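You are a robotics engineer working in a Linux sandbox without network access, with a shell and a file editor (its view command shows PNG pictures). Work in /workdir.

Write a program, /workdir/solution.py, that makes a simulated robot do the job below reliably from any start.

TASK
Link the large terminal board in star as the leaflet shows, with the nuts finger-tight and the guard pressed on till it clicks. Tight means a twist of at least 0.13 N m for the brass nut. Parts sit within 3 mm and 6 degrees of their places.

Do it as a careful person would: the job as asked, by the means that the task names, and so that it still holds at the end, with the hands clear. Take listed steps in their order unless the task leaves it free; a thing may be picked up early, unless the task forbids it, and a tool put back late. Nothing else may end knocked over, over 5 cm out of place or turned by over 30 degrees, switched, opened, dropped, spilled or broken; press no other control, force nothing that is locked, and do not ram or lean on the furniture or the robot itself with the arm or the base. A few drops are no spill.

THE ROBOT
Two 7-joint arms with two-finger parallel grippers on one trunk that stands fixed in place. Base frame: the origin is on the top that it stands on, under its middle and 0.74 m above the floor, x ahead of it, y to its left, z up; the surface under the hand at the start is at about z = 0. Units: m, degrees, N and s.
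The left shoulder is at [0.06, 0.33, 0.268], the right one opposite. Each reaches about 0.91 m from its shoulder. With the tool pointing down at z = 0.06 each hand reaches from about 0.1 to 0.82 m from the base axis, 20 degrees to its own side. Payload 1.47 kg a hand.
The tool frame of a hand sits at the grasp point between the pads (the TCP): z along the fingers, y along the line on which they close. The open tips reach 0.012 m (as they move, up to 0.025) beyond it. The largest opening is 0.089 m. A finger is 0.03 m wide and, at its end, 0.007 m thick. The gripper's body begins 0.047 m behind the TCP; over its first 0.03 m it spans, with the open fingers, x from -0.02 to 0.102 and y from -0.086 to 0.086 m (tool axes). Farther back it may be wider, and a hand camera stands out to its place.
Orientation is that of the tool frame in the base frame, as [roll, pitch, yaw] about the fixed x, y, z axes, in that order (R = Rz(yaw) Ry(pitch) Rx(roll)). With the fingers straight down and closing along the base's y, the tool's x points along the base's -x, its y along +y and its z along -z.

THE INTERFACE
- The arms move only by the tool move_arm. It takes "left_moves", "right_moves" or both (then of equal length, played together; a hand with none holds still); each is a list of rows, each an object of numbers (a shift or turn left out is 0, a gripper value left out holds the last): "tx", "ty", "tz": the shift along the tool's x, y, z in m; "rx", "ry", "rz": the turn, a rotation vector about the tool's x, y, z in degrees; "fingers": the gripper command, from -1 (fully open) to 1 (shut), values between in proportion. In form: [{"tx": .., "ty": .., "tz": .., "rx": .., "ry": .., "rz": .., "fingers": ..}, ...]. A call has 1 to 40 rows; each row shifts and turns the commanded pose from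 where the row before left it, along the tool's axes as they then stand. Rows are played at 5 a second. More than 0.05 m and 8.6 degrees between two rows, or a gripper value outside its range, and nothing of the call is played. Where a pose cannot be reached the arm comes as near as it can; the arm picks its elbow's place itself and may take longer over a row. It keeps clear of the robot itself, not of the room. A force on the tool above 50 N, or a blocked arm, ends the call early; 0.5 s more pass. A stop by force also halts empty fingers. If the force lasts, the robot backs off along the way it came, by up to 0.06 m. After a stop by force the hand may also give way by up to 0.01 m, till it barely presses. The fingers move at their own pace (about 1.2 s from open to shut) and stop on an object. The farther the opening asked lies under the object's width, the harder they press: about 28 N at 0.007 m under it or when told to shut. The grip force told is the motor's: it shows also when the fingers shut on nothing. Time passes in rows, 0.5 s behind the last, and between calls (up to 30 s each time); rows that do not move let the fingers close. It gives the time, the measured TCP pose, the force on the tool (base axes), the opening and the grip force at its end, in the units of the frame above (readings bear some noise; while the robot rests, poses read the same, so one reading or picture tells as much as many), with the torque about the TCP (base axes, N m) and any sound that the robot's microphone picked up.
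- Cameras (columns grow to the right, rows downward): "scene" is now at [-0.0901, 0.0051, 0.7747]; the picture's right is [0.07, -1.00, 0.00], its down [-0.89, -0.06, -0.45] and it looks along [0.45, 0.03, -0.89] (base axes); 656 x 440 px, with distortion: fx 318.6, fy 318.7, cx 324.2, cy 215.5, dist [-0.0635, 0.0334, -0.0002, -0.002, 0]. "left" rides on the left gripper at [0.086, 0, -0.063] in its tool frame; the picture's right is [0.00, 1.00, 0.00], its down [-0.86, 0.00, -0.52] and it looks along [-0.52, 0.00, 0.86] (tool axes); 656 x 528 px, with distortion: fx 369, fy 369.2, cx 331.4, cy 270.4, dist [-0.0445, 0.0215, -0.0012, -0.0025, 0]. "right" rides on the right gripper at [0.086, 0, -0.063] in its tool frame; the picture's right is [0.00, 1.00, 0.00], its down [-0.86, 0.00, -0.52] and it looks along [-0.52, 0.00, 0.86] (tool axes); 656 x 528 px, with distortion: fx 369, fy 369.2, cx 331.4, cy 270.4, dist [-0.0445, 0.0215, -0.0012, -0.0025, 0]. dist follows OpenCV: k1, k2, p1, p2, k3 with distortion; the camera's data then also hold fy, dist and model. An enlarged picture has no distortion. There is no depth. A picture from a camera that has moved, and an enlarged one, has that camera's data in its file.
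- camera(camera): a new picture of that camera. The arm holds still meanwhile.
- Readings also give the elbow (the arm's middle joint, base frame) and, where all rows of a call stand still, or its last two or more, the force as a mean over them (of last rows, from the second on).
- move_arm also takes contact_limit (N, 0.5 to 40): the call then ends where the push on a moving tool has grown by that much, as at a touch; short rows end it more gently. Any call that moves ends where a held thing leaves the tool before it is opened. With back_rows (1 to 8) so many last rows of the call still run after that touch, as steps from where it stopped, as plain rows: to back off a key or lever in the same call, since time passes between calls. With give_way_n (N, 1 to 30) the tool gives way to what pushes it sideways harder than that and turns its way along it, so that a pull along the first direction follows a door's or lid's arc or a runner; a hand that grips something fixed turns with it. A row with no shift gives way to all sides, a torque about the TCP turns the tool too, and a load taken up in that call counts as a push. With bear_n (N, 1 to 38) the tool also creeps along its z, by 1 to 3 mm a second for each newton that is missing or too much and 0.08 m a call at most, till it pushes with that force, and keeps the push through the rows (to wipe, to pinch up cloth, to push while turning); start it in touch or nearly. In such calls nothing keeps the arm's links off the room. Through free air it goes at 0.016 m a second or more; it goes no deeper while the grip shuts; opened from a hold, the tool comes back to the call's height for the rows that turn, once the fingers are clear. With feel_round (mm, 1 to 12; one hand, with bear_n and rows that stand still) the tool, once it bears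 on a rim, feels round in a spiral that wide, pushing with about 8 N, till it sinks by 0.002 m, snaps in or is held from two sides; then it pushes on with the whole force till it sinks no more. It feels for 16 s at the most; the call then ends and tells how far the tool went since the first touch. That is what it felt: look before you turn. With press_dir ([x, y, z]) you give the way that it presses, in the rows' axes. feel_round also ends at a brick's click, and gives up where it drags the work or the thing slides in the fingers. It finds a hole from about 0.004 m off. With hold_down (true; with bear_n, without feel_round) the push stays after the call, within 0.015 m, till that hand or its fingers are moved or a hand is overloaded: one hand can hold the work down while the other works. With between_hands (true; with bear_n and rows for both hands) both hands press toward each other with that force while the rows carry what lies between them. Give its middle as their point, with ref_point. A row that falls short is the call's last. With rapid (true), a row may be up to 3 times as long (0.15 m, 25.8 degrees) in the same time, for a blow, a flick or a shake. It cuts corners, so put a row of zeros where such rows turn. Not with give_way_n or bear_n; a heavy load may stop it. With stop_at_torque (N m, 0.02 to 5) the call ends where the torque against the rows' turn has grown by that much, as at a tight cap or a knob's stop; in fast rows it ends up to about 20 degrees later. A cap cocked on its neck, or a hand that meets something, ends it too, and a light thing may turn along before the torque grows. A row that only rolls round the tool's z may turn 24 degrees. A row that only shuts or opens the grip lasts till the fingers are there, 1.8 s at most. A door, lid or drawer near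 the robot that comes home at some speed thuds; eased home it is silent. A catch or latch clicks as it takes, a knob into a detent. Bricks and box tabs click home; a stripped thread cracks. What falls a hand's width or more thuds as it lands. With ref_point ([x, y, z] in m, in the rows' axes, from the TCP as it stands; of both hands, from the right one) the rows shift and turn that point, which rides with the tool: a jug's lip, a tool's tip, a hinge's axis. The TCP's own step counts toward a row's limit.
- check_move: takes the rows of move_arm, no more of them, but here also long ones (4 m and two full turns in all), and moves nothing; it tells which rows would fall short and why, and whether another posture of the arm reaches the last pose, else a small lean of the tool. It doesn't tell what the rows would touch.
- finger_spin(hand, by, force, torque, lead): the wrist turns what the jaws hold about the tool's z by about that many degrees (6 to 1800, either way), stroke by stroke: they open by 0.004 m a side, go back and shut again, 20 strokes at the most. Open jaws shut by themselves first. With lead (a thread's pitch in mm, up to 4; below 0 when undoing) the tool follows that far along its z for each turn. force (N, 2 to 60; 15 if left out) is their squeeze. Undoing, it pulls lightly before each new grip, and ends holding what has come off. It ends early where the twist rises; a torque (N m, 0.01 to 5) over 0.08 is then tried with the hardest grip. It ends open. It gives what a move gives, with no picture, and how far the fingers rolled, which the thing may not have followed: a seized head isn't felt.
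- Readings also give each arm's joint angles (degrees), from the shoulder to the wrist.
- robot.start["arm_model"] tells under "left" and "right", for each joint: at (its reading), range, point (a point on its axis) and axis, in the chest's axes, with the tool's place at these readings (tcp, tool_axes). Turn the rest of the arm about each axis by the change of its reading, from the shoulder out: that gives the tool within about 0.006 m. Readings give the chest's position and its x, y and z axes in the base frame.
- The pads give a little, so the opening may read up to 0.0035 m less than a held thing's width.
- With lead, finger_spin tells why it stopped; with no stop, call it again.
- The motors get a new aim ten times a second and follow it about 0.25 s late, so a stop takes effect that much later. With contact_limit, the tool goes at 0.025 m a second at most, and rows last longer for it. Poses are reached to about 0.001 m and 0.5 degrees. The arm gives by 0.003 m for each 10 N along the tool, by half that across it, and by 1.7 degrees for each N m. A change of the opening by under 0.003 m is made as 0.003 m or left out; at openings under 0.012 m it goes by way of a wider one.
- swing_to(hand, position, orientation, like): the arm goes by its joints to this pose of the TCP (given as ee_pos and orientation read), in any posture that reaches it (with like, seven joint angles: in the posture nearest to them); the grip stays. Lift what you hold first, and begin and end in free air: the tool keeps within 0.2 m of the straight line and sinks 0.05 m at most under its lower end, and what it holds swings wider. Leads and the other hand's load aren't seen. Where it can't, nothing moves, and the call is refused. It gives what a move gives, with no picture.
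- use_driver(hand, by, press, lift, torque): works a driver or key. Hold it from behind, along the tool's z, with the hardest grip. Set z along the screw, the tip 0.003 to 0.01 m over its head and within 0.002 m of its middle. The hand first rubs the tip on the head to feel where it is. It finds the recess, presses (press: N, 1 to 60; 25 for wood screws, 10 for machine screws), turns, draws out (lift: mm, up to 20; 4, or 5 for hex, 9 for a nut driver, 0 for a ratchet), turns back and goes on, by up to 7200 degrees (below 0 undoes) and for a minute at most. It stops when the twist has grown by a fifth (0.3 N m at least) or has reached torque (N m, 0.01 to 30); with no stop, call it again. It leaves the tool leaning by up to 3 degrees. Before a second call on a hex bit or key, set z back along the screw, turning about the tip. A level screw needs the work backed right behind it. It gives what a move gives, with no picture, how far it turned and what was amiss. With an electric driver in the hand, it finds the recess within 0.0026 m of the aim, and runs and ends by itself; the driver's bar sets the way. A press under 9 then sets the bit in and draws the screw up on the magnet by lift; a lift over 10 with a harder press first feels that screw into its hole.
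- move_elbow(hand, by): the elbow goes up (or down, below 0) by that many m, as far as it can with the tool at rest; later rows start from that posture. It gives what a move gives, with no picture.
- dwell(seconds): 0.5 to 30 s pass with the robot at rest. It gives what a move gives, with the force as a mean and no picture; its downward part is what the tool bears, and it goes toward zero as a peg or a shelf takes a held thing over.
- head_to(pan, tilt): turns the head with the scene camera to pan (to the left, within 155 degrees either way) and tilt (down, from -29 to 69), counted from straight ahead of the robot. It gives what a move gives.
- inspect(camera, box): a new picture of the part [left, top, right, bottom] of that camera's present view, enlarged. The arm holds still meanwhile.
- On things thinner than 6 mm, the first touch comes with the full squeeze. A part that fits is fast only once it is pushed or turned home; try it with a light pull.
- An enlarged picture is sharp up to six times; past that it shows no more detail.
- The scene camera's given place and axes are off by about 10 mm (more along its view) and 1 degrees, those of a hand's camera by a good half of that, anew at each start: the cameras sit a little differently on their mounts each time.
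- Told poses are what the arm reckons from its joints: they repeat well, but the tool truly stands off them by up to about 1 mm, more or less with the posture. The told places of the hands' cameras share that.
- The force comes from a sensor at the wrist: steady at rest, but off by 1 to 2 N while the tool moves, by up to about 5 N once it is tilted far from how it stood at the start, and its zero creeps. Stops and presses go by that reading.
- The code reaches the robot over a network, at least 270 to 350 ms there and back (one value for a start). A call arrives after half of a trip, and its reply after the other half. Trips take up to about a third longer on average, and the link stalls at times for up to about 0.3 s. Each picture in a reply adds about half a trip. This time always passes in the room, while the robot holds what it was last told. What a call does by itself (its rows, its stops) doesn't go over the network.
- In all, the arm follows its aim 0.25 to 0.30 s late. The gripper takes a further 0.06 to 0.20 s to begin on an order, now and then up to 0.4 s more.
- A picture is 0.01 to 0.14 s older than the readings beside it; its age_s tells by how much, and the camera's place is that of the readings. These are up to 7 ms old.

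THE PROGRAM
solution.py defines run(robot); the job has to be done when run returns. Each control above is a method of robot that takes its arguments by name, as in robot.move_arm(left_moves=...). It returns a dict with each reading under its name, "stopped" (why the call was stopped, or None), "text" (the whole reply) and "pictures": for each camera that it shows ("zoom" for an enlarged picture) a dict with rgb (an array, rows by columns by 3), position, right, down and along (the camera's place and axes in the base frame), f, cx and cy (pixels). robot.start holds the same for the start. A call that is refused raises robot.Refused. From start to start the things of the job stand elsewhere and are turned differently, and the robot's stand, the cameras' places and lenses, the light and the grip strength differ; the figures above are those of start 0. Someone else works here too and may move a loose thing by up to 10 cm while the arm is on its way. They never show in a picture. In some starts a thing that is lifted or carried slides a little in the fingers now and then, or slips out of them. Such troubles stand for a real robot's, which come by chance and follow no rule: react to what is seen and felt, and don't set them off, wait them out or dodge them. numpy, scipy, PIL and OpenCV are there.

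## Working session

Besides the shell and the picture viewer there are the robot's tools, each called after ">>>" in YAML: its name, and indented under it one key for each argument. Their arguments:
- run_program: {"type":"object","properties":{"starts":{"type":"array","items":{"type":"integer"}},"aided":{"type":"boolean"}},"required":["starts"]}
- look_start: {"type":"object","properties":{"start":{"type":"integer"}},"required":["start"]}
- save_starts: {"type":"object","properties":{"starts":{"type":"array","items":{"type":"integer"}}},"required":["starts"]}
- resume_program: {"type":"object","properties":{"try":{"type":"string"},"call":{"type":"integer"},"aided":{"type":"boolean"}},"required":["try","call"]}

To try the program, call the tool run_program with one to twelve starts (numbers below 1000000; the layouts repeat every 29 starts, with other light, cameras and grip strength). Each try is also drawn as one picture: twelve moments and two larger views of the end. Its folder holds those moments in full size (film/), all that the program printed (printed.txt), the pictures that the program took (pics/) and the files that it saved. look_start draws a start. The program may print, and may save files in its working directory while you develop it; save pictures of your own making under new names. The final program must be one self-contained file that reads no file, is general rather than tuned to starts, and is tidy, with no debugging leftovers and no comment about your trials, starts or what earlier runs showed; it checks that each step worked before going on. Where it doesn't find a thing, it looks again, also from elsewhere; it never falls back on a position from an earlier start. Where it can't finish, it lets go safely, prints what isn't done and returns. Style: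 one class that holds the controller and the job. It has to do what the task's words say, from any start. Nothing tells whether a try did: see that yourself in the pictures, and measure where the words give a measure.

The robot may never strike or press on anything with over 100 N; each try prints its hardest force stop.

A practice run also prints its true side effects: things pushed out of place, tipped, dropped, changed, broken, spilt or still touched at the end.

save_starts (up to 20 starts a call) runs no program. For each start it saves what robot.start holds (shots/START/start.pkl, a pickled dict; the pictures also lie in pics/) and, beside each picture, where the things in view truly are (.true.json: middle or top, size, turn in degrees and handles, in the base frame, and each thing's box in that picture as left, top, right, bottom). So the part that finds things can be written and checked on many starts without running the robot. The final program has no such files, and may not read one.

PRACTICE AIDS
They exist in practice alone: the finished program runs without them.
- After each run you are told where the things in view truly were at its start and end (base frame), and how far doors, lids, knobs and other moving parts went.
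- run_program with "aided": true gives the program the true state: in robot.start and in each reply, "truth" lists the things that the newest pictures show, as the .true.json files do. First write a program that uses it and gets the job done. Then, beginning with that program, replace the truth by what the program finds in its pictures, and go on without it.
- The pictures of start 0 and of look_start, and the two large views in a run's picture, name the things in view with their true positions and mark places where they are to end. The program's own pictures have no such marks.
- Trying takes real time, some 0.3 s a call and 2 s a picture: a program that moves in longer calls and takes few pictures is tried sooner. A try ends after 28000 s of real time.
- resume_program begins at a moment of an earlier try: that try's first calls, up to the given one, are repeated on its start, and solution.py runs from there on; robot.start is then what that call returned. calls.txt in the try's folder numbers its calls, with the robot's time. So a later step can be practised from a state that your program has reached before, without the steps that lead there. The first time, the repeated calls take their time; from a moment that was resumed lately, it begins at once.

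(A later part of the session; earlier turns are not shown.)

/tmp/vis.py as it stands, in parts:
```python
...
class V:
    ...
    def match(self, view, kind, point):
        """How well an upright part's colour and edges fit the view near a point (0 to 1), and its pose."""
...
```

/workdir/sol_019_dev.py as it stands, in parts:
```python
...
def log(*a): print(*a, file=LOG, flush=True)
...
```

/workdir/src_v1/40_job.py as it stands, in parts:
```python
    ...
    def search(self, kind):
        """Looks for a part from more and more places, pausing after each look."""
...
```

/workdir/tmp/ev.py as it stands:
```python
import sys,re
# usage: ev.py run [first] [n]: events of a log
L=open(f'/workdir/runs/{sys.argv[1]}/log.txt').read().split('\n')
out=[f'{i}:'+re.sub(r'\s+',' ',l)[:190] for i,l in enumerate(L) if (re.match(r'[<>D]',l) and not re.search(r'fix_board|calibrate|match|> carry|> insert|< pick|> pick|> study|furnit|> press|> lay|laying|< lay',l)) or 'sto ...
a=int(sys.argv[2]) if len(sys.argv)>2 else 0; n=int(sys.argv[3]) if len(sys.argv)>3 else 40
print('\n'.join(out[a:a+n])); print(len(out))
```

```bash
cd /workdir && cat > tmp/slips.py <<'EOF'
import glob,re,collections
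lifts=collections.Counter(); runs=0
for f in sorted(glob.glob('/workdir/runs/*/log.txt')):
    L=open(f).read().split('\n'); kind=None; t0=None; state=''
    if any('DROPPED' in l for l in L) or not any(l.startswith('> fit') for l in L): continue
    runs+=1
    for i,l in enumerate(L):
        m=re.match(r'> (fit|pick) (\w+)',l)
        if m: kind=m[2]
        if l.startswith('> '): state=l.split()[1]
        m=re.match(r'  #\d+ t(\d+)',l)
        if m: t=int(m[1])
        if re.match(r'< take \w+ = True',l): lifts[kind]+=1; t0=t
        if 'held thing left' in l:
            print(f.split('/')[-2],kind,state,'dt',None if state=='pick' else t-(t0 or t),re.sub(r'\s+',' ',l)[:60],re.search(r'in row \d+',l)[0])
print(runs,lifts)
EOF
python3 tmp/slips.py; python3 tmp/ev.py 020_start161 40 40 | cut -c1-170
```

```text
013_start14 barrier carry dt 0  #162 t728 move_arm r [11] [ 324.9 19.9 163.3 -179.7 -0.1 0. in row 9
014_start57 link carry dt 0  #62 t142 move_arm l [16] [202.4 174.7 149.7 165. -15.1 -0.1 in row 6
016_start28 barrier pick dt None  #142 t318 move_arm r [3] {'contact_limit': 20} [ 150.3 -203 in row 3
017_start37 link lay_down dt 2  #65 t142 move_arm l [9] [383. 195.5 109.8 177.3 0. 0.1] F [ in row 4
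019_start116 barrier carry dt 2  #231 t893 move_arm r [11] [ 295.6 -257. 106.7 -179.6 0.4 -0 in row 1
019_start117 link carry dt 2  #63 t135 move_arm l [22] [340.1 210.1 110.7 159.3 0.4 -0.1] in row 5
019_start124 link carry dt 6  #63 t142 move_arm l [22] [380.8 -33.8 109.9 90.2 0. 0.3] F  in row 21
019_start124 guard pick dt None  #256 t941 move_arm r [3] {'contact_limit': 20} [ 245. -264. in row 3
019_start143 barrier pick dt None  #217 t862 move_arm r [3] {'contact_limit': 20} [ 249.5 -309 in row 3
40 Counter({'nut': 52, 'barrier': 33, 'link': 19, 'guard': 17})
362:< study = [335.3 65.5 7.4 -80.8 0. -0.2] err [-0.7 0.5 -0.6] yaw 0.2 tilt 0 q [0.83, 0.9] (9.3s)
363:< plan_grasp link = left cost 297 gap 34 grip 0 [335.4 65.6 25.7 99.2 0. 0.2] (1.7s)
364:< drags 0
370:< take link = False (0.0s)
392:< study = [335.3 65.5 7.5 -80.8 0.1 -0.1] err [-0.7 0.5 -0.5] yaw 0.2 tilt 0 q [0.83, 0.89] (9.6s)
393:< plan_grasp link = left cost 321 gap 34 grip 1 [338.5 45.8 29.5 99.2 0. 0.1] (1.6s)
394:< drags 0
400:< take link = False (0.0s)
422:< study = [335.3 65.5 7.7 -80.8 0. -1. ] err [-0.7 0.5 -0.3] yaw 0.2 tilt 0 q [0.82, 0.9] (9.7s)
423:< plan_grasp link = left cost 323 gap 34 grip 1 [332.5 85.3 29.7 99.2 0. 1. ] (1.5s)
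429:< take link = False (0.0s)
430:< FAILED link the link could not be picked up
431:> fit nut [22.5 45. 52. 0. 0. 0. ]
433:< plan_grasp nut = left cost 5 gap 29 grip 0 [ 484.1 -116.5 27. 149.9 0. 0. ] (3.4s)
438:< settle nut = [0.88, [ 482.8 -116.6 5. 30.5 0. 0. ]] err [-0.2 0.4 0. ] yaw 0.5 tilt 0 (0.1s)
439:< plan_grasp nut = left cost 3 gap 29 grip 0 [ 489.7 -120.5 27. 150.5 0. 0. ] (3.9s)
445:< take nut = True (0.0s)
450:DROPPED nut 4
451:< carry = None (0.1s)
467:< study = None q [0.38] (9.4s)
490:< study = None q [0.37] (9.4s)
500:< study = None q [0.38] (10.4s)
515:< study = None q [0.44] (10.6s)
577:< study = None q [] (9.4s)
584:< FAILED nut the right arm is held up
585:> fit nut [22.5 0. 52. 0. 0. 0. ]
593:< FAILED nut the right arm is held up
594:> fit nut [ 22.5 -45. 52. 0. 0. 0. ]
602:< FAILED nut the right arm is held up
603:> fit barrier [-25. 22.5 60. 0. 0. 0. ]
605:< plan_grasp barrier = right cost 0 gap 16 grip 0 [ 296.1 -352. 63. 179.9 0. 0. ] (1.1s)
610:< settle barrier = [0.86, [ 295.4 -352.1 30. -0. 0. 0. ]] err [ 0.4 -0.1 0. ] yaw -0.0 tilt 0 (0.1s)
611:< plan_grasp barrier = right cost 0 gap 16 grip 0 [ 295.4 -352.1 63. 180. 0. 0. ] (1.1s)
617:< take barrier = True (0.0s)
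622:DROPPED barrier 3
623:< carry = None (0.0s)
646:< study = [ 442.5 -289. 20.3 -75.3 89.6 94. ] err [0.5 0. 0.3] yaw -85.3 tilt 90 q [0.58, 0.91] (8.3s)
647:< plan_grasp barrier = right cost 67 gap 16 grip 0 [ 433.3 -290.5 56.8 -169. 44. 0.5] (0.7s)
654:< take barrier = True (0.0s)
659:< carry = [-25. 22.5 60. 180. 0. 0. ] (0.1s)
110
```

```bash
cd /workdir && sed -n '516,593p' runs/020_start161/log.txt | sed -E 's/ +/ /g' | grep -v "match\|inspect" | cut -c1-260
```

```text
< study = None q [0.44] (10.6s)
 #554 t1127 move_arm r [37] [ 127.2 -600.7 361.8 104.1 0.1 0.2] F [-0.2 -1.3 1.3] g88.8 
 #555 t1132 swing_to r [] [ 158.9 -727.9 360.2 103.8 -0.3 0.1] F [ 0.1 -1.2 1.2] g88.8 
 #556 t1136 swing_to l [] [ 127.3 601.3 359.9 -104.2 -0.1 -0. ] F [ 0.8 -0.6 -0.6] g88.8 
 #557 t1141 move_arm l [19] [315. 212.4 359.4 155.1 0. -0.3] F [ 0.7 -1. -1.1] g88.8 
 #559 t1145 move_arm l [13] [ 302. -149.4 281.3 116.5 0.2 0.1] F [ 0.3 -0.7 -0.4] g88.8 
 #560 camera {'camera': 'left'}
 #562 t1149 move_arm l [10] [ 300.7 -150.3 280.1 176.9 0. 0.1] F [ 0.5 -1. -0.7] g88.8 
 #563 camera {'camera': 'left'}
> study nut [-9.2 72. 5. ]
 #565 t1154 move_arm l [14] [ 16.6 88. 151.3 -150.1 -0.1 0. ] F [ 0.5 -1. -0.5] g88.8 
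 #566 camera {'camera': 'left'}
 #567 check: no
 #568 check: no
 #569 check: no
 #570 check: no
 #571 check: no
 #572 check: no
 #573 check: no
 #574 check: no
 #575 check: no
 #576 check: no
 #577 check: no
 #578 check: no
 #579 check: no
 #580 check: no
 #581 check: no
 #582 check: no
 #583 check: no
 #584 check: no
 #585 check: no
 #586 check: no
 #587 check: no
 #588 check: no
 #589 check: no
 #590 check: no
 #591 t1174 move_arm l [37] [ 127.5 601. 361.1 -104.1 -0.1 0. ] F [ 0.5 -0.8 -0.7] g88.8 
 #592 t1178 swing_to l [] [ 159.4 728. 360.1 -103.9 0.1 0.1] F [ 0.5 -0.5 -0.6] g88.8 
 #593 t1182 swing_to r [] [ 127.6 -601.8 359.7 103.8 0. -0.2] F [-0.1 -1.1 1.2] g88.8 
 #594 t1187 move_arm r [19] [ 312.5 -211.2 359.1 -154.7 -0.3 0.4] F [-0.1 -1.3 1.2] g88.8 
 #595 check: no
 #596 check: no
 #597 check: no
 #598 check: no
 #599 check: no
 #600 check: no
 #601 check: no
 #602 check: no
 #604 t1196 move_arm r [16] [ 7.9 99.3 153.3 -125.4 0.4 -0.6] F [ 0.3 -1.1 0.9] g88.8 
 #605 camera {'camera': 'right'}
 #606 check: no
 #607 check: no
 #608 check: no
 #609 check: no
 #611 t1202 move_arm r [8] [ 21.6 77.1 150.3 -170.3 0.1 0.1] F [-0.1 -1. 0.9] g88.8 
 #612 camera {'camera': 'right'}
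 #614 t1206 move_arm r [14] [-14.8 101.9 149.8 -80. -0. 0.1] F [ 0.4 -1.2 1.2] g88.8 
 #615 camera {'camera': 'right'}
 #616 check: no
 #617 check: no
 #618 check: no
 #619 check: no
< study = None q [] (9.4s)
 #620 t1218 move_arm r [38] [ -5.7 47.1 223.2 -80.1 0.2 0.1] F [ 0.1 -1.1 1.4] g88.8 ["right hand out of reach, approached as far as the arm can: row 3 (row 3: the arm would meet the robot's body; short by 0.007 m and 0.0 degrees)"]
 #621 t1221 move_arm r [2] {'contact_limit': 10} [-16. 106.2 232.7 -80.1 -0.1 0.1] F [ 0.1 -0.9 1. ] g88.8 
 #622 t1222 move_arm r [36] [ -5.3 43.9 283.1 -80.1 0.1 0.1] F [ 0.1 -1.2 1.3] g88.8 ["right hand out of reach, approached as far as the arm can: row 3 (row 3: the arm would meet the robot's body; short by 0.023 m and 0.0 degrees)"]
 #623 t1226 move_arm r [2] {'contact_limit': 10} [-14.9 103.5 292.5 -80.1 -0.1 0.1] F [ 0.1 -1.2 1.3] g88.8 
 #624 t1227 move_arm r [35] [ -5.4 43.8 317.2 -80.1 0.1 0.2] F [ 0.1 -0.8 0.5] g88.8 ["right hand out of reach, approached as far as the arm can: row 2 (row 2: the arm would meet the robot's body; short by 0.004 m and 0.0 degrees)"]
 #625 t1231 move_arm r [2] {'contact_limit': 10} [-15.2 103.1 327.7 -80.1 -0.1 0.1] F [ 0.1 -1.3 1.3] g88.8 
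< FAILED nut the right arm is held up
> fit nut [22.5 0. 52. 0. 0. 0. ]
> pick nut [22.5 0. 61. 0. 0. 0. ]
 #626 t1234 move_arm r [35] [ -4.6 42.7 339.3 -80.1 0. 0.1] F [ 0. -1.2 1.3] g88.8 ["right hand out of reach, approached as far as the arm can: row 3 (row 3: the arm would meet the robot's body; short by 0.033 m and 0.0 degrees)"]
 #627 t1238 move_arm r [2] {'contact_limit': 10} [-15.3 102.6 349.5 -80.1 0.1 -0.3] F [ 0. -1. 1.4] g88.8 
 #628 t1240 move_arm r [35] [ -4.8 42.1 353.5 -80. 0. 0. ] F [-0.3 -1. 1.5] g88.8 ["right hand out of reach, approached as far as the arm can: row 3 (row 3: the arm would meet the robot's body; short by 0.032 m and 0.0 degrees)"]
 #629 t1243 move_arm r [2] {'contact_limit': 10} [-14.8 101. 363.7 -80. -0.1 -0. ] F [-0.2 -1.1 1.2] g88.8 
 #630 t1244 move_arm r [35] [ -4.2 41.8 362.2 -80.1 0. 0. ] F [-0.1 -1.1 1.4] g88.8 ["right hand out of reach, approached as far as the arm can: row 3 (row 3: the arm would meet the robot's body; short by 0.032 m and 0.0 degrees)"]
 #631 t1248 move_arm r [2] {'contact_limit': 10} [-15.1 100.6 372.6 -80. -0.1 -0. ] F [ 0. -1.2 1.2] g88.8 
```

```bash
cd /workdir && python3 tmp/ev.py 020_start159 0 400 | sed -n '/fit guard/,$p' | head -40 | cut -c1-170; echo; python3 tmp/ev.py 020_start164 0 400 | sed -n '/fit guard/,$p' | head -40 | cut -c1-170
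```

```text
537:> fit guard [22.5 0. 54.5 90. 0. 0. ]
539:< plan_grasp guard = right cost 2 gap 43 grip 0 [ 530.1 4. 38.5 -161.5 0. 0. ] (0.4s)
543:< settle guard = [0.73, [530. 3.2 15.5 18.4 0. 0. ]] err [-0. -1.8 -0.5] yaw -0.6 tilt 0 (0.1s)
544:< plan_grasp guard = right cost 1 gap 43 grip 0 [ 530. 3.2 38.5 -161.6 0. 0. ] (0.4s)
550:< take guard = True (0.0s)
555:DROPPED guard 8
556:< carry = None (0.0s)
579:< study = [478.2 1.7 16.2 -93.4 0.2 178.9] err [ 0.2 -1.3 0.2] yaw -0.4 tilt 180 q [0.8, 0.77] (9.7s)
580:< plan_grasp guard = right cost 87 gap 43 grip 1 [478.8 1.7 48.7 -93.4 0. -1.1] (0.4s)
587:< take guard = True (0.0s)
620:< study = [ 484. -127. 15.8 -160.2 -0.1 179.4] err [ 0. -1. -0.2] yaw -0.2 tilt 180 q [0.85, 0.85] (10.2s)
621:< plan_grasp guard = right cost 76 gap 43 grip 1 [ 484.1 -127.3 48.3 -160.2 0. -0.6] (0.2s)
628:< take guard = True (0.0s)
660:< study = [ 485. -129. 15.6 -160.1 0. 179.5] err [-0. -1. -0.4] yaw -0.1 tilt 180 q [0.85, 0.85] (10.9s)
661:< plan_grasp guard = right cost 76 gap 43 grip 1 [ 485. -129.3 48.1 -160.1 0. -0.5] (0.2s)
668:< take guard = True (0.0s)
701:< study = [ 484.9 -126.2 15.7 -160. -0.2 179.5] err [-0.1 -1.2 -0.3] yaw -0.0 tilt 180 q [0.85, 0.85] (10.2s)
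702:< plan_grasp guard = right cost 77 gap 43 grip 1 [ 485. -126.5 48.2 -160. 0. -0.5] (0.2s)
709:< take guard = True (0.0s)
741:< study = [ 485.7 -128.2 15.6 -161. -0.1 -178.5] err [-0.3 -1.2 -0.4] yaw -0.0 tilt 180 q [0.87, 0.85] (10.5s)
742:< plan_grasp guard = right cost 77 gap 43 grip 1 [ 485.4 -127.4 48.1 -161. -0. 1.5] (0.2s)
749:< take guard = True (0.0s)
781:< study = [ 485.9 -128.3 15.8 -159.8 -0.2 179.7] err [-0.1 -1.3 -0.2] yaw 0.2 tilt 180 q [0.86, 0.85] (10.5s)
782:< plan_grasp guard = right cost 76 gap 43 grip 1 [ 485.9 -128.5 48.3 -159.8 0. -0.3] (0.2s)
789:< take guard = True (0.0s)
821:< study = [ 483.7 -126.8 15.9 20.2 0.1 179.2] err [-0.3 -1.8 -0.1] yaw 0.2 tilt 180 q [0.86, 0.85] (12.4s)
822:< plan_grasp guard = right cost 76 gap 43 grip 1 [ 483.6 -126.4 48.4 -159.8 0. 0.8] (0.2s)
829:< take guard = True (0.0s)
861:< study = [ 485. -126.5 16. -160.1 -0.1 179.5] err [ 0. -0.5 -0. ] yaw -0.1 tilt 180 q [0.85, 0.85] (12.0s)
862:< plan_grasp guard = right cost 76 gap 43 grip 1 [ 485.1 -126.8 48.5 -160.1 -0. -0.5] (0.2s)
869:< take guard = True (0.0s)
879:< FAILED guard the guard could not be fitted
119

869:> fit guard [22.5 0. 54.5 90. 0. 0. ]
871:< plan_grasp guard = right cost 107 gap 43 grip 0 [ 126.2 -6.5 42.6 -115.9 -28. 0. ] (0.6s)
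875:< settle guard = [0.64, [102. -54.2 15.5 64. 0. 0. ]] err [-2. -1.2 -0.5] yaw -0.0 tilt 0 (0.1s)
876:< plan_grasp guard = right cost 104 gap 43 grip 0 [ 125.6 -5.9 42.6 -116. -28. 0. ] (0.5s)
882:< take guard = True (0.0s)
887:DROPPED guard 9
888:< carry = None (0.1s)
899:< study = None q [0.39] (11.2s)
945:< study = [ 71.6 -21. 15.8 74.1 0.3 -179.7] err [-1.4 -1. -0.2] yaw 0.1 tilt 0 q [0.75, 0.76] (12.2s)
950:< plan_grasp guard = left cost 381 gap 43 grip 1 [ 60.4 -61. 51.4 74.1 -15. 0.3] (0.5s)
951:< drags 0
957:< take guard = False (0.0s)
999:< study = [ 72.4 -20.2 15.3 74.1 0.2 0.6] err [-0.6 -0.2 -0.7] yaw 0.1 tilt 0 q [0.78, 0.77] (11.9s)
1092:< plan_grasp guard = none (5.6s)
1093:< drags 0
1131:< study = [ 71.8 -20.7 16.2 -105.9 -0. 179.5] err [-1.2 -0.7 0.2] yaw 0.1 tilt 0 q [0.67, 0.76] (11.7s)
1132:< plan_grasp guard = none (0.4s)
1133:< drags 0
1183:< study = [ 71.6 -21. 15.8 74.2 0.4 0.5] err [-1.4 -1. -0.2] yaw 0.2 tilt 0 q [0.77, 0.72] (12.5s)
1272:< plan_grasp guard = none (5.2s)
1273:< drags 0
1315:< study = [ 72.6 -20.1 15.2 -105.6 -0.3 -1.5] err [-0.4 -0.1 -0.8] yaw 0.4 tilt 0 q [0.71, 0.77] (12.7s)
1412:< plan_grasp guard = none (5.0s)
1413:< drags 0
1459:< study = [ 71.7 -21. 15.8 74.1 0.3 0.3] err [-1.3 -1. -0.2] yaw 0.1 tilt 0 q [0.68, 0.72] (13.1s)
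1548:< plan_grasp guard = none (4.7s)
1549:< drags 0
1591:< study = [ 72.4 -20.1 15. -105.9 -0.1 -0.7] err [-0.6 -0.1 -1. ] yaw 0.1 tilt 0 q [0.77, 0.78] (12.3s)
1684:< plan_grasp guard = none (5.1s)
1685:< drags 0
1735:< study = [ 71.8 -21.1 15.7 74.2 0.4 0.1] err [-1.2 -1.1 -0.3] yaw 0.2 tilt 0 q [0.77, 0.71] (12.1s)
1820:< plan_grasp guard = none (4.7s)
1821:< drags 0
1863:< study = [ 72.5 -20.2 15. -105.9 -0.1 -0.5] err [-0.5 -0.2 -1. ] yaw 0.1 tilt 0 q [0.72, 0.76] (11.5s)
1956:< plan_grasp guard = none (4.8s)
1957:< drags 0
1995:< study = [ 71.6 -20.9 15.6 -105.9 -0.4 179.4] err [-1.4 -0.9 -0.4] yaw 0.1 tilt 0 q [0.68, 0.76] (11.5s)
1996:< plan_grasp guard = none (0.3s)
1997:< drags 0
2047:< study = [ 71.7 -21. 16. -105.9 -0.2 179.7] err [-1.3 -1. -0. ] yaw 0.1 tilt 0 q [0.77, 0.76] (11.9s)
```

```bash
cd /workdir && sed -n '581,600p;622,640p' runs/020_start159/log.txt | sed -E 's/ +/ /g' | grep -v "match\|inspect" | cut -c1-220; grep -h "laying_pose" -A6 runs/020_*/log.txt | grep -v check | sed -E 's/ +/ /g' | cut -c1-150 | grep -c laying; for s in 155 156 157 160 161 162 163 165; do echo == $s; python3 tmp/ev.py 020_start$s 0 400 | sed -n '/fit barrier/,$p' | grep -v settle | sed -E 's/\([0-9.]+s\)//; s/ err \[[^]]*\] yaw [-0-9.]+//' | cut -c1-120 | grep -v "take .* = True\|carry = \|insert = True\|press_home = True\|seen_at\|< fit\|check_hold\|plan_grasp.* cost [0-9] "; done
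```

```text
< plan_grasp guard = right cost 87 gap 43 grip 1 [478.8 1.7 48.7 -93.4 0. -1.1] (0.4s)
 #510 t1023 move_arm r [14] [500.2 1. 124.6 -93.3 -0.3 -1. ] F [ 0.5 -0.4 1. ] g88.7 
 #511 t1025 move_arm r [1] [480.1 1. 122. -93.4 0.1 -1.4] F [ 0.5 -0.5 0.8] g43.1 
 #512 t1028 move_arm r [3] {'contact_limit': 8} [478.7 2.1 68.9 -93.4 0.1 -1.4] F [ 0.5 -0.3 1.2] g43.1 
 #513 t1030 move_arm r [4] {'contact_limit': 8} [478.9 1.5 49.3 -93.4 -0.2 -0.8] F [ 0.4 -0.4 1.3] g43.1 
 #514 t1032 move_arm r [1] [478.8 1.4 48.9 -93.4 -0.2 -0.7] F [ 0.5 -0.5 1.1] g30.4 
 #515 t1034 move_arm r [3] {'contact_limit': 20} [479. 1.8 71.8 -93.4 -0.2 -0.7] F [0.6 0. 0.5] g30.4 
< take guard = True (0.0s)
< pick = None (10.2s)
> lay_down
< laying_pose = [ 0. 0. 42.4 0. 0. 52. ] (0.0s)
 #517 t1041 move_arm r [26] [ 501.8 -168.8 85.8 19.7 0.1 52.3] F [ 0.7 -0.3 0.8] g30.4 
 #518 t1044 move_arm r [2] {'contact_limit': 8} [ 502.2 -169.8 59. 19.5 0.1 51.8] F [ 1. -0.5 0.7] g30.4 
 #519 t1045 move_arm r [3] {'contact_limit': 3} [ 500.9 -169.2 42.4 19.7 0. 52.3] F [ 0.8 -0.6 0.8] g30.4 
 #520 t1047 move_arm r [1] [ 501. -169.3 42.5 19.7 0. 52.2] F [ 0.6 -0.4 1.3] g39.5 
 #521 t1048 move_arm r [4] [ 513.1 -203.3 70.4 19.6 0. 52.2] F [ 0.8 -0.4 0.8] g39.5 
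< lay_down = None [] (0.1s)
> pick guard [22.5 0. 54.5 90. 0. 0. ]
> study guard [ 491.8 -144.7 22.2]
 #523 t1058 move_arm r [40] [ 486.8 -177.7 149.4 129.1 0.2 10.3] F [ 0.6 -0.1 1.2] g88.7 
< plan_grasp guard = right cost 76 gap 43 grip 1 [ 484.1 -127.3 48.3 -160.2 0. -0.6] (0.2s)
 #552 t1109 move_arm r [19] [ 477.9 -108.9 124.3 -160.3 -0.2 -0.7] F [ 1. -0.1 1.2] g88.7 
 #553 t1111 move_arm r [1] [ 484.1 -128.4 122.8 -160.3 -0.1 -0.6] F [0.7 0. 0.9] g43.5 
 #554 t1114 move_arm r [3] {'contact_limit': 8} [ 484.2 -127.5 69. -160.3 -0.1 -0.6] F [ 0.3 -0.1 1.1] g43.5 
 #555 t1116 move_arm r [4] {'contact_limit': 8} [ 484.5 -127.7 47.7 -159.9 0.3 -0.5] F [ 0.3 -0.1 1.4] g43.5 
 #556 t1118 move_arm r [1] [ 484.5 -127.6 48.1 -159.9 0.3 -0.5] F [ 0.5 -0.4 1.3] g30.4 
 #557 t1120 move_arm r [3] {'contact_limit': 20} [ 484.4 -127.2 69.9 -159.9 0.3 -0.5] F [ 0.5 -0.4 0.7] g30.4 
< take guard = True (0.0s)
< pick = None (10.4s)
> lay_down
< laying_pose = [ 0. 0. 41.6 0. 0. 52. ] (0.0s)
 #559 t1128 move_arm r [36] [ 502.2 -170. 87.3 20.2 0.1 51.9] F [ 0.7 -0.6 1.2] g30.4 
 #560 t1131 move_arm r [2] {'contact_limit': 8} [ 501. -168.9 56.5 20.2 0. 52.3] F [ 0.8 -0.5 0.6] g30.4 
 #561 t1132 move_arm r [3] {'contact_limit': 3} [ 501.9 -170. 41.7 20.7 0.2 51.8] F [ 0.8 -0.4 0.6] g30.4 
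 #562 t1134 move_arm r [1] [ 501.9 -169.8 41.9 20.7 0.2 51.8] F [ 0.8 -0.4 0.8] g39.5 
 #563 t1135 move_arm r [4] [ 513.5 -202.9 70.1 20.6 0.1 51.8] F [ 0.5 -0.5 0.8] g39.5 
< lay_down = None [] (0.2s)
> pick guard [22.5 0. 54.5 90. 0. 0. ]
> study guard [ 493.4 -146.5 22. ]
32
== 155
666:> fit barrier [-25. 22.5 60. 0. 0. 0. ]
689:DROPPED barrier 7
713:< study = [ 244.7 -52.4 36.8 -69.8 89.8 -173.4] tilt 90 q [0.69, 0.88] 
714:< plan_grasp barrier = right cost 50 gap 16 grip 0 [240.6 -35.5 73.2 103.5 44. -0. ] 
749:> fit barrier [-25. -22.5 60. 0. 0. 0. ]
751:< plan_grasp barrier = right cost 17 gap 16 grip 0 [ 253.3 -259. 63. 179.3 0. 0. ] 
757:< plan_grasp barrier = right cost 14 gap 16 grip 0 [ 253.8 -258. 63. 179.7 0. 0. ] 
776: #768 t1461 move_arm r [10] {'bear_n': 14, 'feel_round': 3} [294.2 -23.6 93.3 179.8 -0.2 -0.3] F [-0.2 -0.1 0.7] g4.
792:> fit guard [22.5 0. 54.5 90. 0. 0. ]
794:< plan_grasp guard = right cost 53 gap 43 grip 0 [ 137.6 -17.1 41.5 -146.1 -15. 0. ] 
799:< plan_grasp guard = right cost 52 gap 43 grip 0 [ 137.4 -17.4 41.5 -146.1 -15. -0. ] 
810:DROPPED guard 6
834:< study = [ 161.1 42.2 16.1 -138. 0.4 89.7] tilt 90 q [0.79, 0.76] 
835:< plan_grasp guard = right cost 79 gap 43 grip 2 [ 161.2 42.1 48.6 -138. 0. -0.3] 
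874:< study = [ 403.1 -258.4 15.6 -170. 0.1 1. ] tilt 0 q [0.91, 0.74] 
139
== 156
1332:> fit barrier [-25. 22.5 60. 0. 0. 0. ]
1338:< plan_grasp barrier = right cost 14 gap 16 grip 0 [ 252.1 -252.1 63. 179.9 0. 0. ] 
1344:< plan_grasp barrier = right cost 14 gap 16 grip 0 [ 251.6 -252.1 63. -179.8 0. 0. ] 
1355:DROPPED barrier 5
1379:< study = [ 265.9 -123.4 40.4 0.2 0.1 -7.3] tilt 7 q [0.75, 0.9] 
1380:< plan_grasp barrier = right cost 29 gap 16 grip 0 [ 257.9 -119.2 73.2 -179.8 0. 7.3] 
1400: #1484 t2787 move_arm r [10] {'bear_n': 14, 'feel_round': 3} [276. -26.7 93.4 180. 0. 0.9] F [-0.3 -0.6 1.8] g4.0 [
1416:> fit barrier [-25. -22.5 60. 0. 0. 0. ]
1418:< plan_grasp barrier = right cost 23 gap 16 grip 0 [ 250.9 -308.2 66. 180. -15. 0. ] 
1424:< plan_grasp barrier = right cost 21 gap 16 grip 0 [ 250.1 -308. 66. -179.9 -15. 0. ] 
1458:> fit guard [22.5 0. 54.5 90. 0. 0. ]
1476:DROPPED guard 5
1500:< study = [453.6 -0.4 16.1 93.3 0. 179.4] tilt 180 q [0.85, 0.81] 
1501:< plan_grasp guard = right cost 76 gap 43 grip 1 [453.3 -0.4 48.6 93.3 0. -0.6] 
1540:< study = [ 471.7 -305.4 16. 10.2 0.1 -179.5] tilt 180 q [0.8, 0.84] 
1541:< plan_grasp guard = right cost 76 gap 43 grip 1 [ 471.7 -305.7 48.5 -169.8 0. -0.5] 
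1580:< study = [ 468. -323.6 15.3 0.1 0.3 -89.7] tilt 90 q [0.89, 0.81] 
1581:< plan_grasp guard = right cost 76 gap 43 grip 2 [ 468. -323.7 47.8 -179.9 0. -0.3] 
1620:< study = [ 470.2 -291.6 15.4 -179.6 0.2 89.9] tilt 90 q [0.88, 0.8] 
1621:< plan_grasp guard = right cost 76 gap 43 grip 2 [ 470.2 -291.7 47.9 -179.6 0. -0.1] 
1660:< study = [ 462.2 -248.5 15.5 -169.7 0.4 0.8] tilt 0 q [0.84, 0.71] 
209
== 157
473:> fit barrier [-25. 22.5 60. 0. 0. 0. ]
479:< plan_grasp barrier = right cost 11 gap 16 grip 0 [ 254.1 -251.8 63. 179.9 0. 0. ] 
485:< plan_grasp barrier = right cost 14 gap 16 grip 0 [ 251.7 -252.3 63. -179.9 0. 0. ] 
496:DROPPED barrier 1
520:< study = [ 242.7 -201.7 2.6 2. 0.1 90.2] tilt 90 q [0.89, 0.91] 
521:< plan_grasp barrier = right cost 102 gap 52 grip 3 [ 242.8 -201.7 25.6 92. 0. 0.1] 
546: #517 t1110 move_arm l [14] [ 219. 181.7 235.2 -149.9 0. 0.1] F [ 0.5 -0.1 0.1] g88.8 ['stops so far: 1', "stopped i
567:< study = [141.4 133. 2.5 -99.6 0.4 90.2] tilt 90 q [0.93, 0.92] 
568:< plan_grasp barrier = left cost 98 gap 52 grip 3 [141.4 132.9 25.8 170.4 0. -0.4] 
576:< take barrier = False 
598:< study = [142.1 133.8 2.6 80.1 -0.2 -89.9] tilt 90 q [0.93, 0.93] 
599:< plan_grasp barrier = left cost 99 gap 60 grip 4 [142.1 133.8 25.7 -99.9 0. -0.1] 
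607:< take barrier = False 
629:< study = [143.6 133.6 2.5 80.4 -0.3 -89.9] tilt 90 q [0.92, 0.93] 
630:< plan_grasp barrier = left cost 106 gap 52 grip 1 [120.5 137.4 29.2 170.1 44. -0.4] 
665:> fit barrier [-25. -22.5 60. 0. 0. 0. ]
671:< plan_grasp barrier = right cost 21 gap 16 grip 0 [ 253. -307.9 66. 179.8 -15. 0. ] 
677:< plan_grasp barrier = right cost 21 gap 16 grip 0 [ 249.7 -308.5 66. -179.9 -15. 0. ] 
696: #662 t1370 move_arm r [10] {'bear_n': 14, 'feel_round': 3} [291. -72.2 100.7 179.6 -15.6 0.7] F [-0.4 -0.1 1.5] g4.
712:> fit guard [22.5 0. 54.5 90. 0. 0. ]
730:DROPPED guard 8
754:< study = [ 418.5 -243.7 15.6 37.8 -0.3 -90.5] tilt 90 q [0.77, 0.78] 
755:< plan_grasp guard = right cost 103 gap 43 grip 2 [ 390.7 -264.9 48.1 37.8 0. -0.5] 
794:< study = [ 443.6 -319.1 15.5 179.7 0.1 0.2] tilt 0 q [0.89, 0.77] 
795:< plan_grasp guard = right cost 20 gap 43 grip 0 [ 401.6 -318.8 38.5 179.7 0. 0.2] 
124
== 160
355:> fit barrier [-25. 22.5 60. 0. 0. 0. ]
378:DROPPED barrier 3
402:< study = [ 449.7 -232.2 20.6 89.6 -89.9 -83. ] tilt 90 q [0.68, 0.93] 
403:< plan_grasp barrier = right cost 50 gap 16 grip 0 [ 432.5 -234.1 57. -173.3 44. 0.2] 
438:> fit barrier [-25. -22.5 60. 0. 0. 0. ]
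465: #393 t762 move_arm r [10] {'bear_n': 14, 'feel_round': 3} [ 335. -121.8 93.1 179.9 1. 0.5] F [-0.2 -0.5 1.1] g4.2 [
481:> fit guard [22.5 0. 54.5 90. 0. 0. ]
499:DROPPED guard 2
523:< study = [ 520.7 -428.3 15. 1.9 0. 1.3] tilt 0 q [0.9, 0.76] 
100
== 161
603:> fit barrier [-25. 22.5 60. 0. 0. 0. ]
622:DROPPED barrier 3
646:< study = [ 442.5 -289. 20.3 -75.3 89.6 94. ] tilt 90 q [0.58, 0.91] 
647:< plan_grasp barrier = right cost 67 gap 16 grip 0 [ 433.3 -290.5 56.8 -169. 44. 0.5] 
682:> fit barrier [-25. -22.5 60. 0. 0. 0. ]
725:> fit guard [22.5 0. 54.5 90. 0. 0. ]
743:DROPPED guard 8
767:< study = [ 415.6 -242.6 53.4 -104.7 0.1 0.8] tilt 1 q [0.75, 0.71] 
110
== 162
402:> fit barrier [-25. 22.5 60. 0. 0. 0. ]
425:DROPPED barrier 1
449:< study = [ 293.7 -178.8 15.5 -179.3 0.3 72.9] tilt 0 q [0.73, 0.84] 
450:< plan_grasp barrier = right cost 76 gap 52 grip 1 [ 293.5 -173.1 41.6 90.6 28. -0.3] 
485:> fit barrier [-25. -22.5 60. 0. 0. 0. ]
512: #456 t918 move_arm r [10] {'bear_n': 14, 'feel_round': 3} [335.1 26. 92.4 179.9 0.7 -0.9] F [0.1 2.2 1.1] g4.0 ['th
528:> fit guard [22.5 0. 54.5 90. 0. 0. ]
546:DROPPED guard 1
570:< study = [ 405.5 -150.3 15.5 53.2 -0.4 0.7] tilt 0 q [0.86, 0.73] 
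105
== 163
352:> fit barrier [-25. 22.5 60. 0. 0. 0. ]
375:DROPPED barrier 2
399:< study = [ 300.8 -276.6 24.4 -1.8 0.2 0.1] tilt 0 q [0.75, 0.93] 
435:> fit barrier [-25. -22.5 60. 0. 0. 0. ]
462: #391 t755 move_arm r [10] {'bear_n': 14, 'feel_round': 3} [ 336.6 -122.6 93.4 179.8 0.1 0.1] F [-0.4 -0.8 1.9] g4.1
478:> fit guard [22.5 0. 54.5 90. 0. 0. ]
496:DROPPED guard 5
508:< study = None q [0.23] 
540:< study = [ 244.6 -385. 15.7 -85.2 0.1 89. ] tilt 90 q [0.77, 0.77] 
541:< plan_grasp guard = right cost 91 gap 43 grip 2 [ 248.1 -419.8 48.2 -85.2 -0. -1. ] 
580:< study = [ 436.6 -426. 15.1 159.6 -0. 88.7] tilt 90 q [0.87, 0.81] 
581:< plan_grasp guard = right cost 77 gap 43 grip 2 [ 436.3 -426.7 47.6 159.6 -0. -1.3] 
620:< study = [ 469.7 -363.5 15.1 170. -0.1 91. ] tilt 90 q [0.87, 0.8] 
621:< plan_grasp guard = right cost 77 gap 43 grip 2 [ 469.8 -362.9 47.6 170. 0. 1. ] 
660:< study = [ 470.3 -321.6 14.9 179.4 -0. 2.4] tilt 0 q [0.91, 0.74] 
661:< plan_grasp guard = right cost 10 gap 43 grip 0 [ 470.3 -320.7 37.9 179.4 0. 2.4] 
108
== 165
457:> fit barrier [-25. 22.5 60. 0. 0. 0. ]
463:< plan_grasp barrier = right cost 23 gap 16 grip 0 [ 202.2 -251.8 66. -179.9 -15. 0. ] 
469:< plan_grasp barrier = right cost 22 gap 16 grip 0 [ 201.2 -251.1 66. -179.7 -15. 0. ] 
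480:DROPPED barrier 6
506:< study = [102.9 -15.2 2.2 7. -0.6 89.8] tilt 90 q [0.8, 0.83] 
507:< plan_grasp barrier = right cost 324 gap 60 grip 4 [ 114.8 -13.6 25.7 -173. 0. 0.2] 
508:< drags 0
516:< take barrier = False 
542:< study = [ 103. -14.5 2.2 -172.6 0.3 -89.5] tilt 90 q [0.84, 0.83] 
543:< plan_grasp barrier = right cost 370 gap 60 grip 4 [ 114.8 -12.8 25.9 -172.6 0. 0.5] 
544:< drags 0
552:< take barrier = False 
578:< study = [ 103.1 -14.7 2.3 -172.2 0.1 -89.6] tilt 90 q [0.84, 0.83] 
587:< plan_grasp barrier = left cost 358 gap 52 grip 1 [106.3 -37.9 29. 97.9 -44. -0.1] 
622:> fit barrier [-25. -22.5 60. 0. 0. 0. ]
628:< plan_grasp barrier = right cost 27 gap 16 grip 0 [ 202.5 -307.9 66. -179.8 -15. 0. ] 
634:< plan_grasp barrier = right cost 28 gap 16 grip 0 [ 201.3 -306.9 66. -179.8 -15. 0. ] 
653: #600 t1163 move_arm r [10] {'bear_n': 14, 'feel_round': 3} [ 241.9 -72.6 95.5 -179.9 -15.2 -0.1] F [-0.3 0.5 2.3] g
669:> fit guard [22.5 0. 54.5 90. 0. 0. ]
687:DROPPED guard 3
711:< study = [ 305.7 -417.7 16.3 174.6 -0.4 179.1] tilt 180 q [0.78, 0.83] 
712:< plan_grasp guard = right cost 78 gap 43 grip 1 [ 305.6 -418.2 48.8 174.6 0. -0.9] 
751:< study = [ 330.4 -434.7 15.4 -20.1 -0.1 89.1] tilt 90 q [0.89, 0.81] 
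752:< plan_grasp guard = right cost 76 gap 43 grip 2 [ 330.5 -434.3 47.9 159.9 0. 0.9] 
791:< study = [ 319.1 -463.6 15.5 -19.5 0. 90.7] tilt 90 q [0.92, 0.81] 
792:< plan_grasp guard = right cost 76 gap 43 grip 2 [ 318.9 -463.9 48. 160.5 0. -0.7] 
798:< take guard = False 
820:< study = [ 355.3 -502.9 15.5 159.4 -0.5 -90.3] tilt 90 q [0.87, 0.82] 
821:< plan_grasp guard = right cost 76 gap 43 grip 2 [ 355.2 -503. 48. 159.4 0. -0.3] 
860:< study = [ 385.9 -457.8 15.5 161. -0.1 0.4] tilt 0 q [0.93, 0.72] 
129
```

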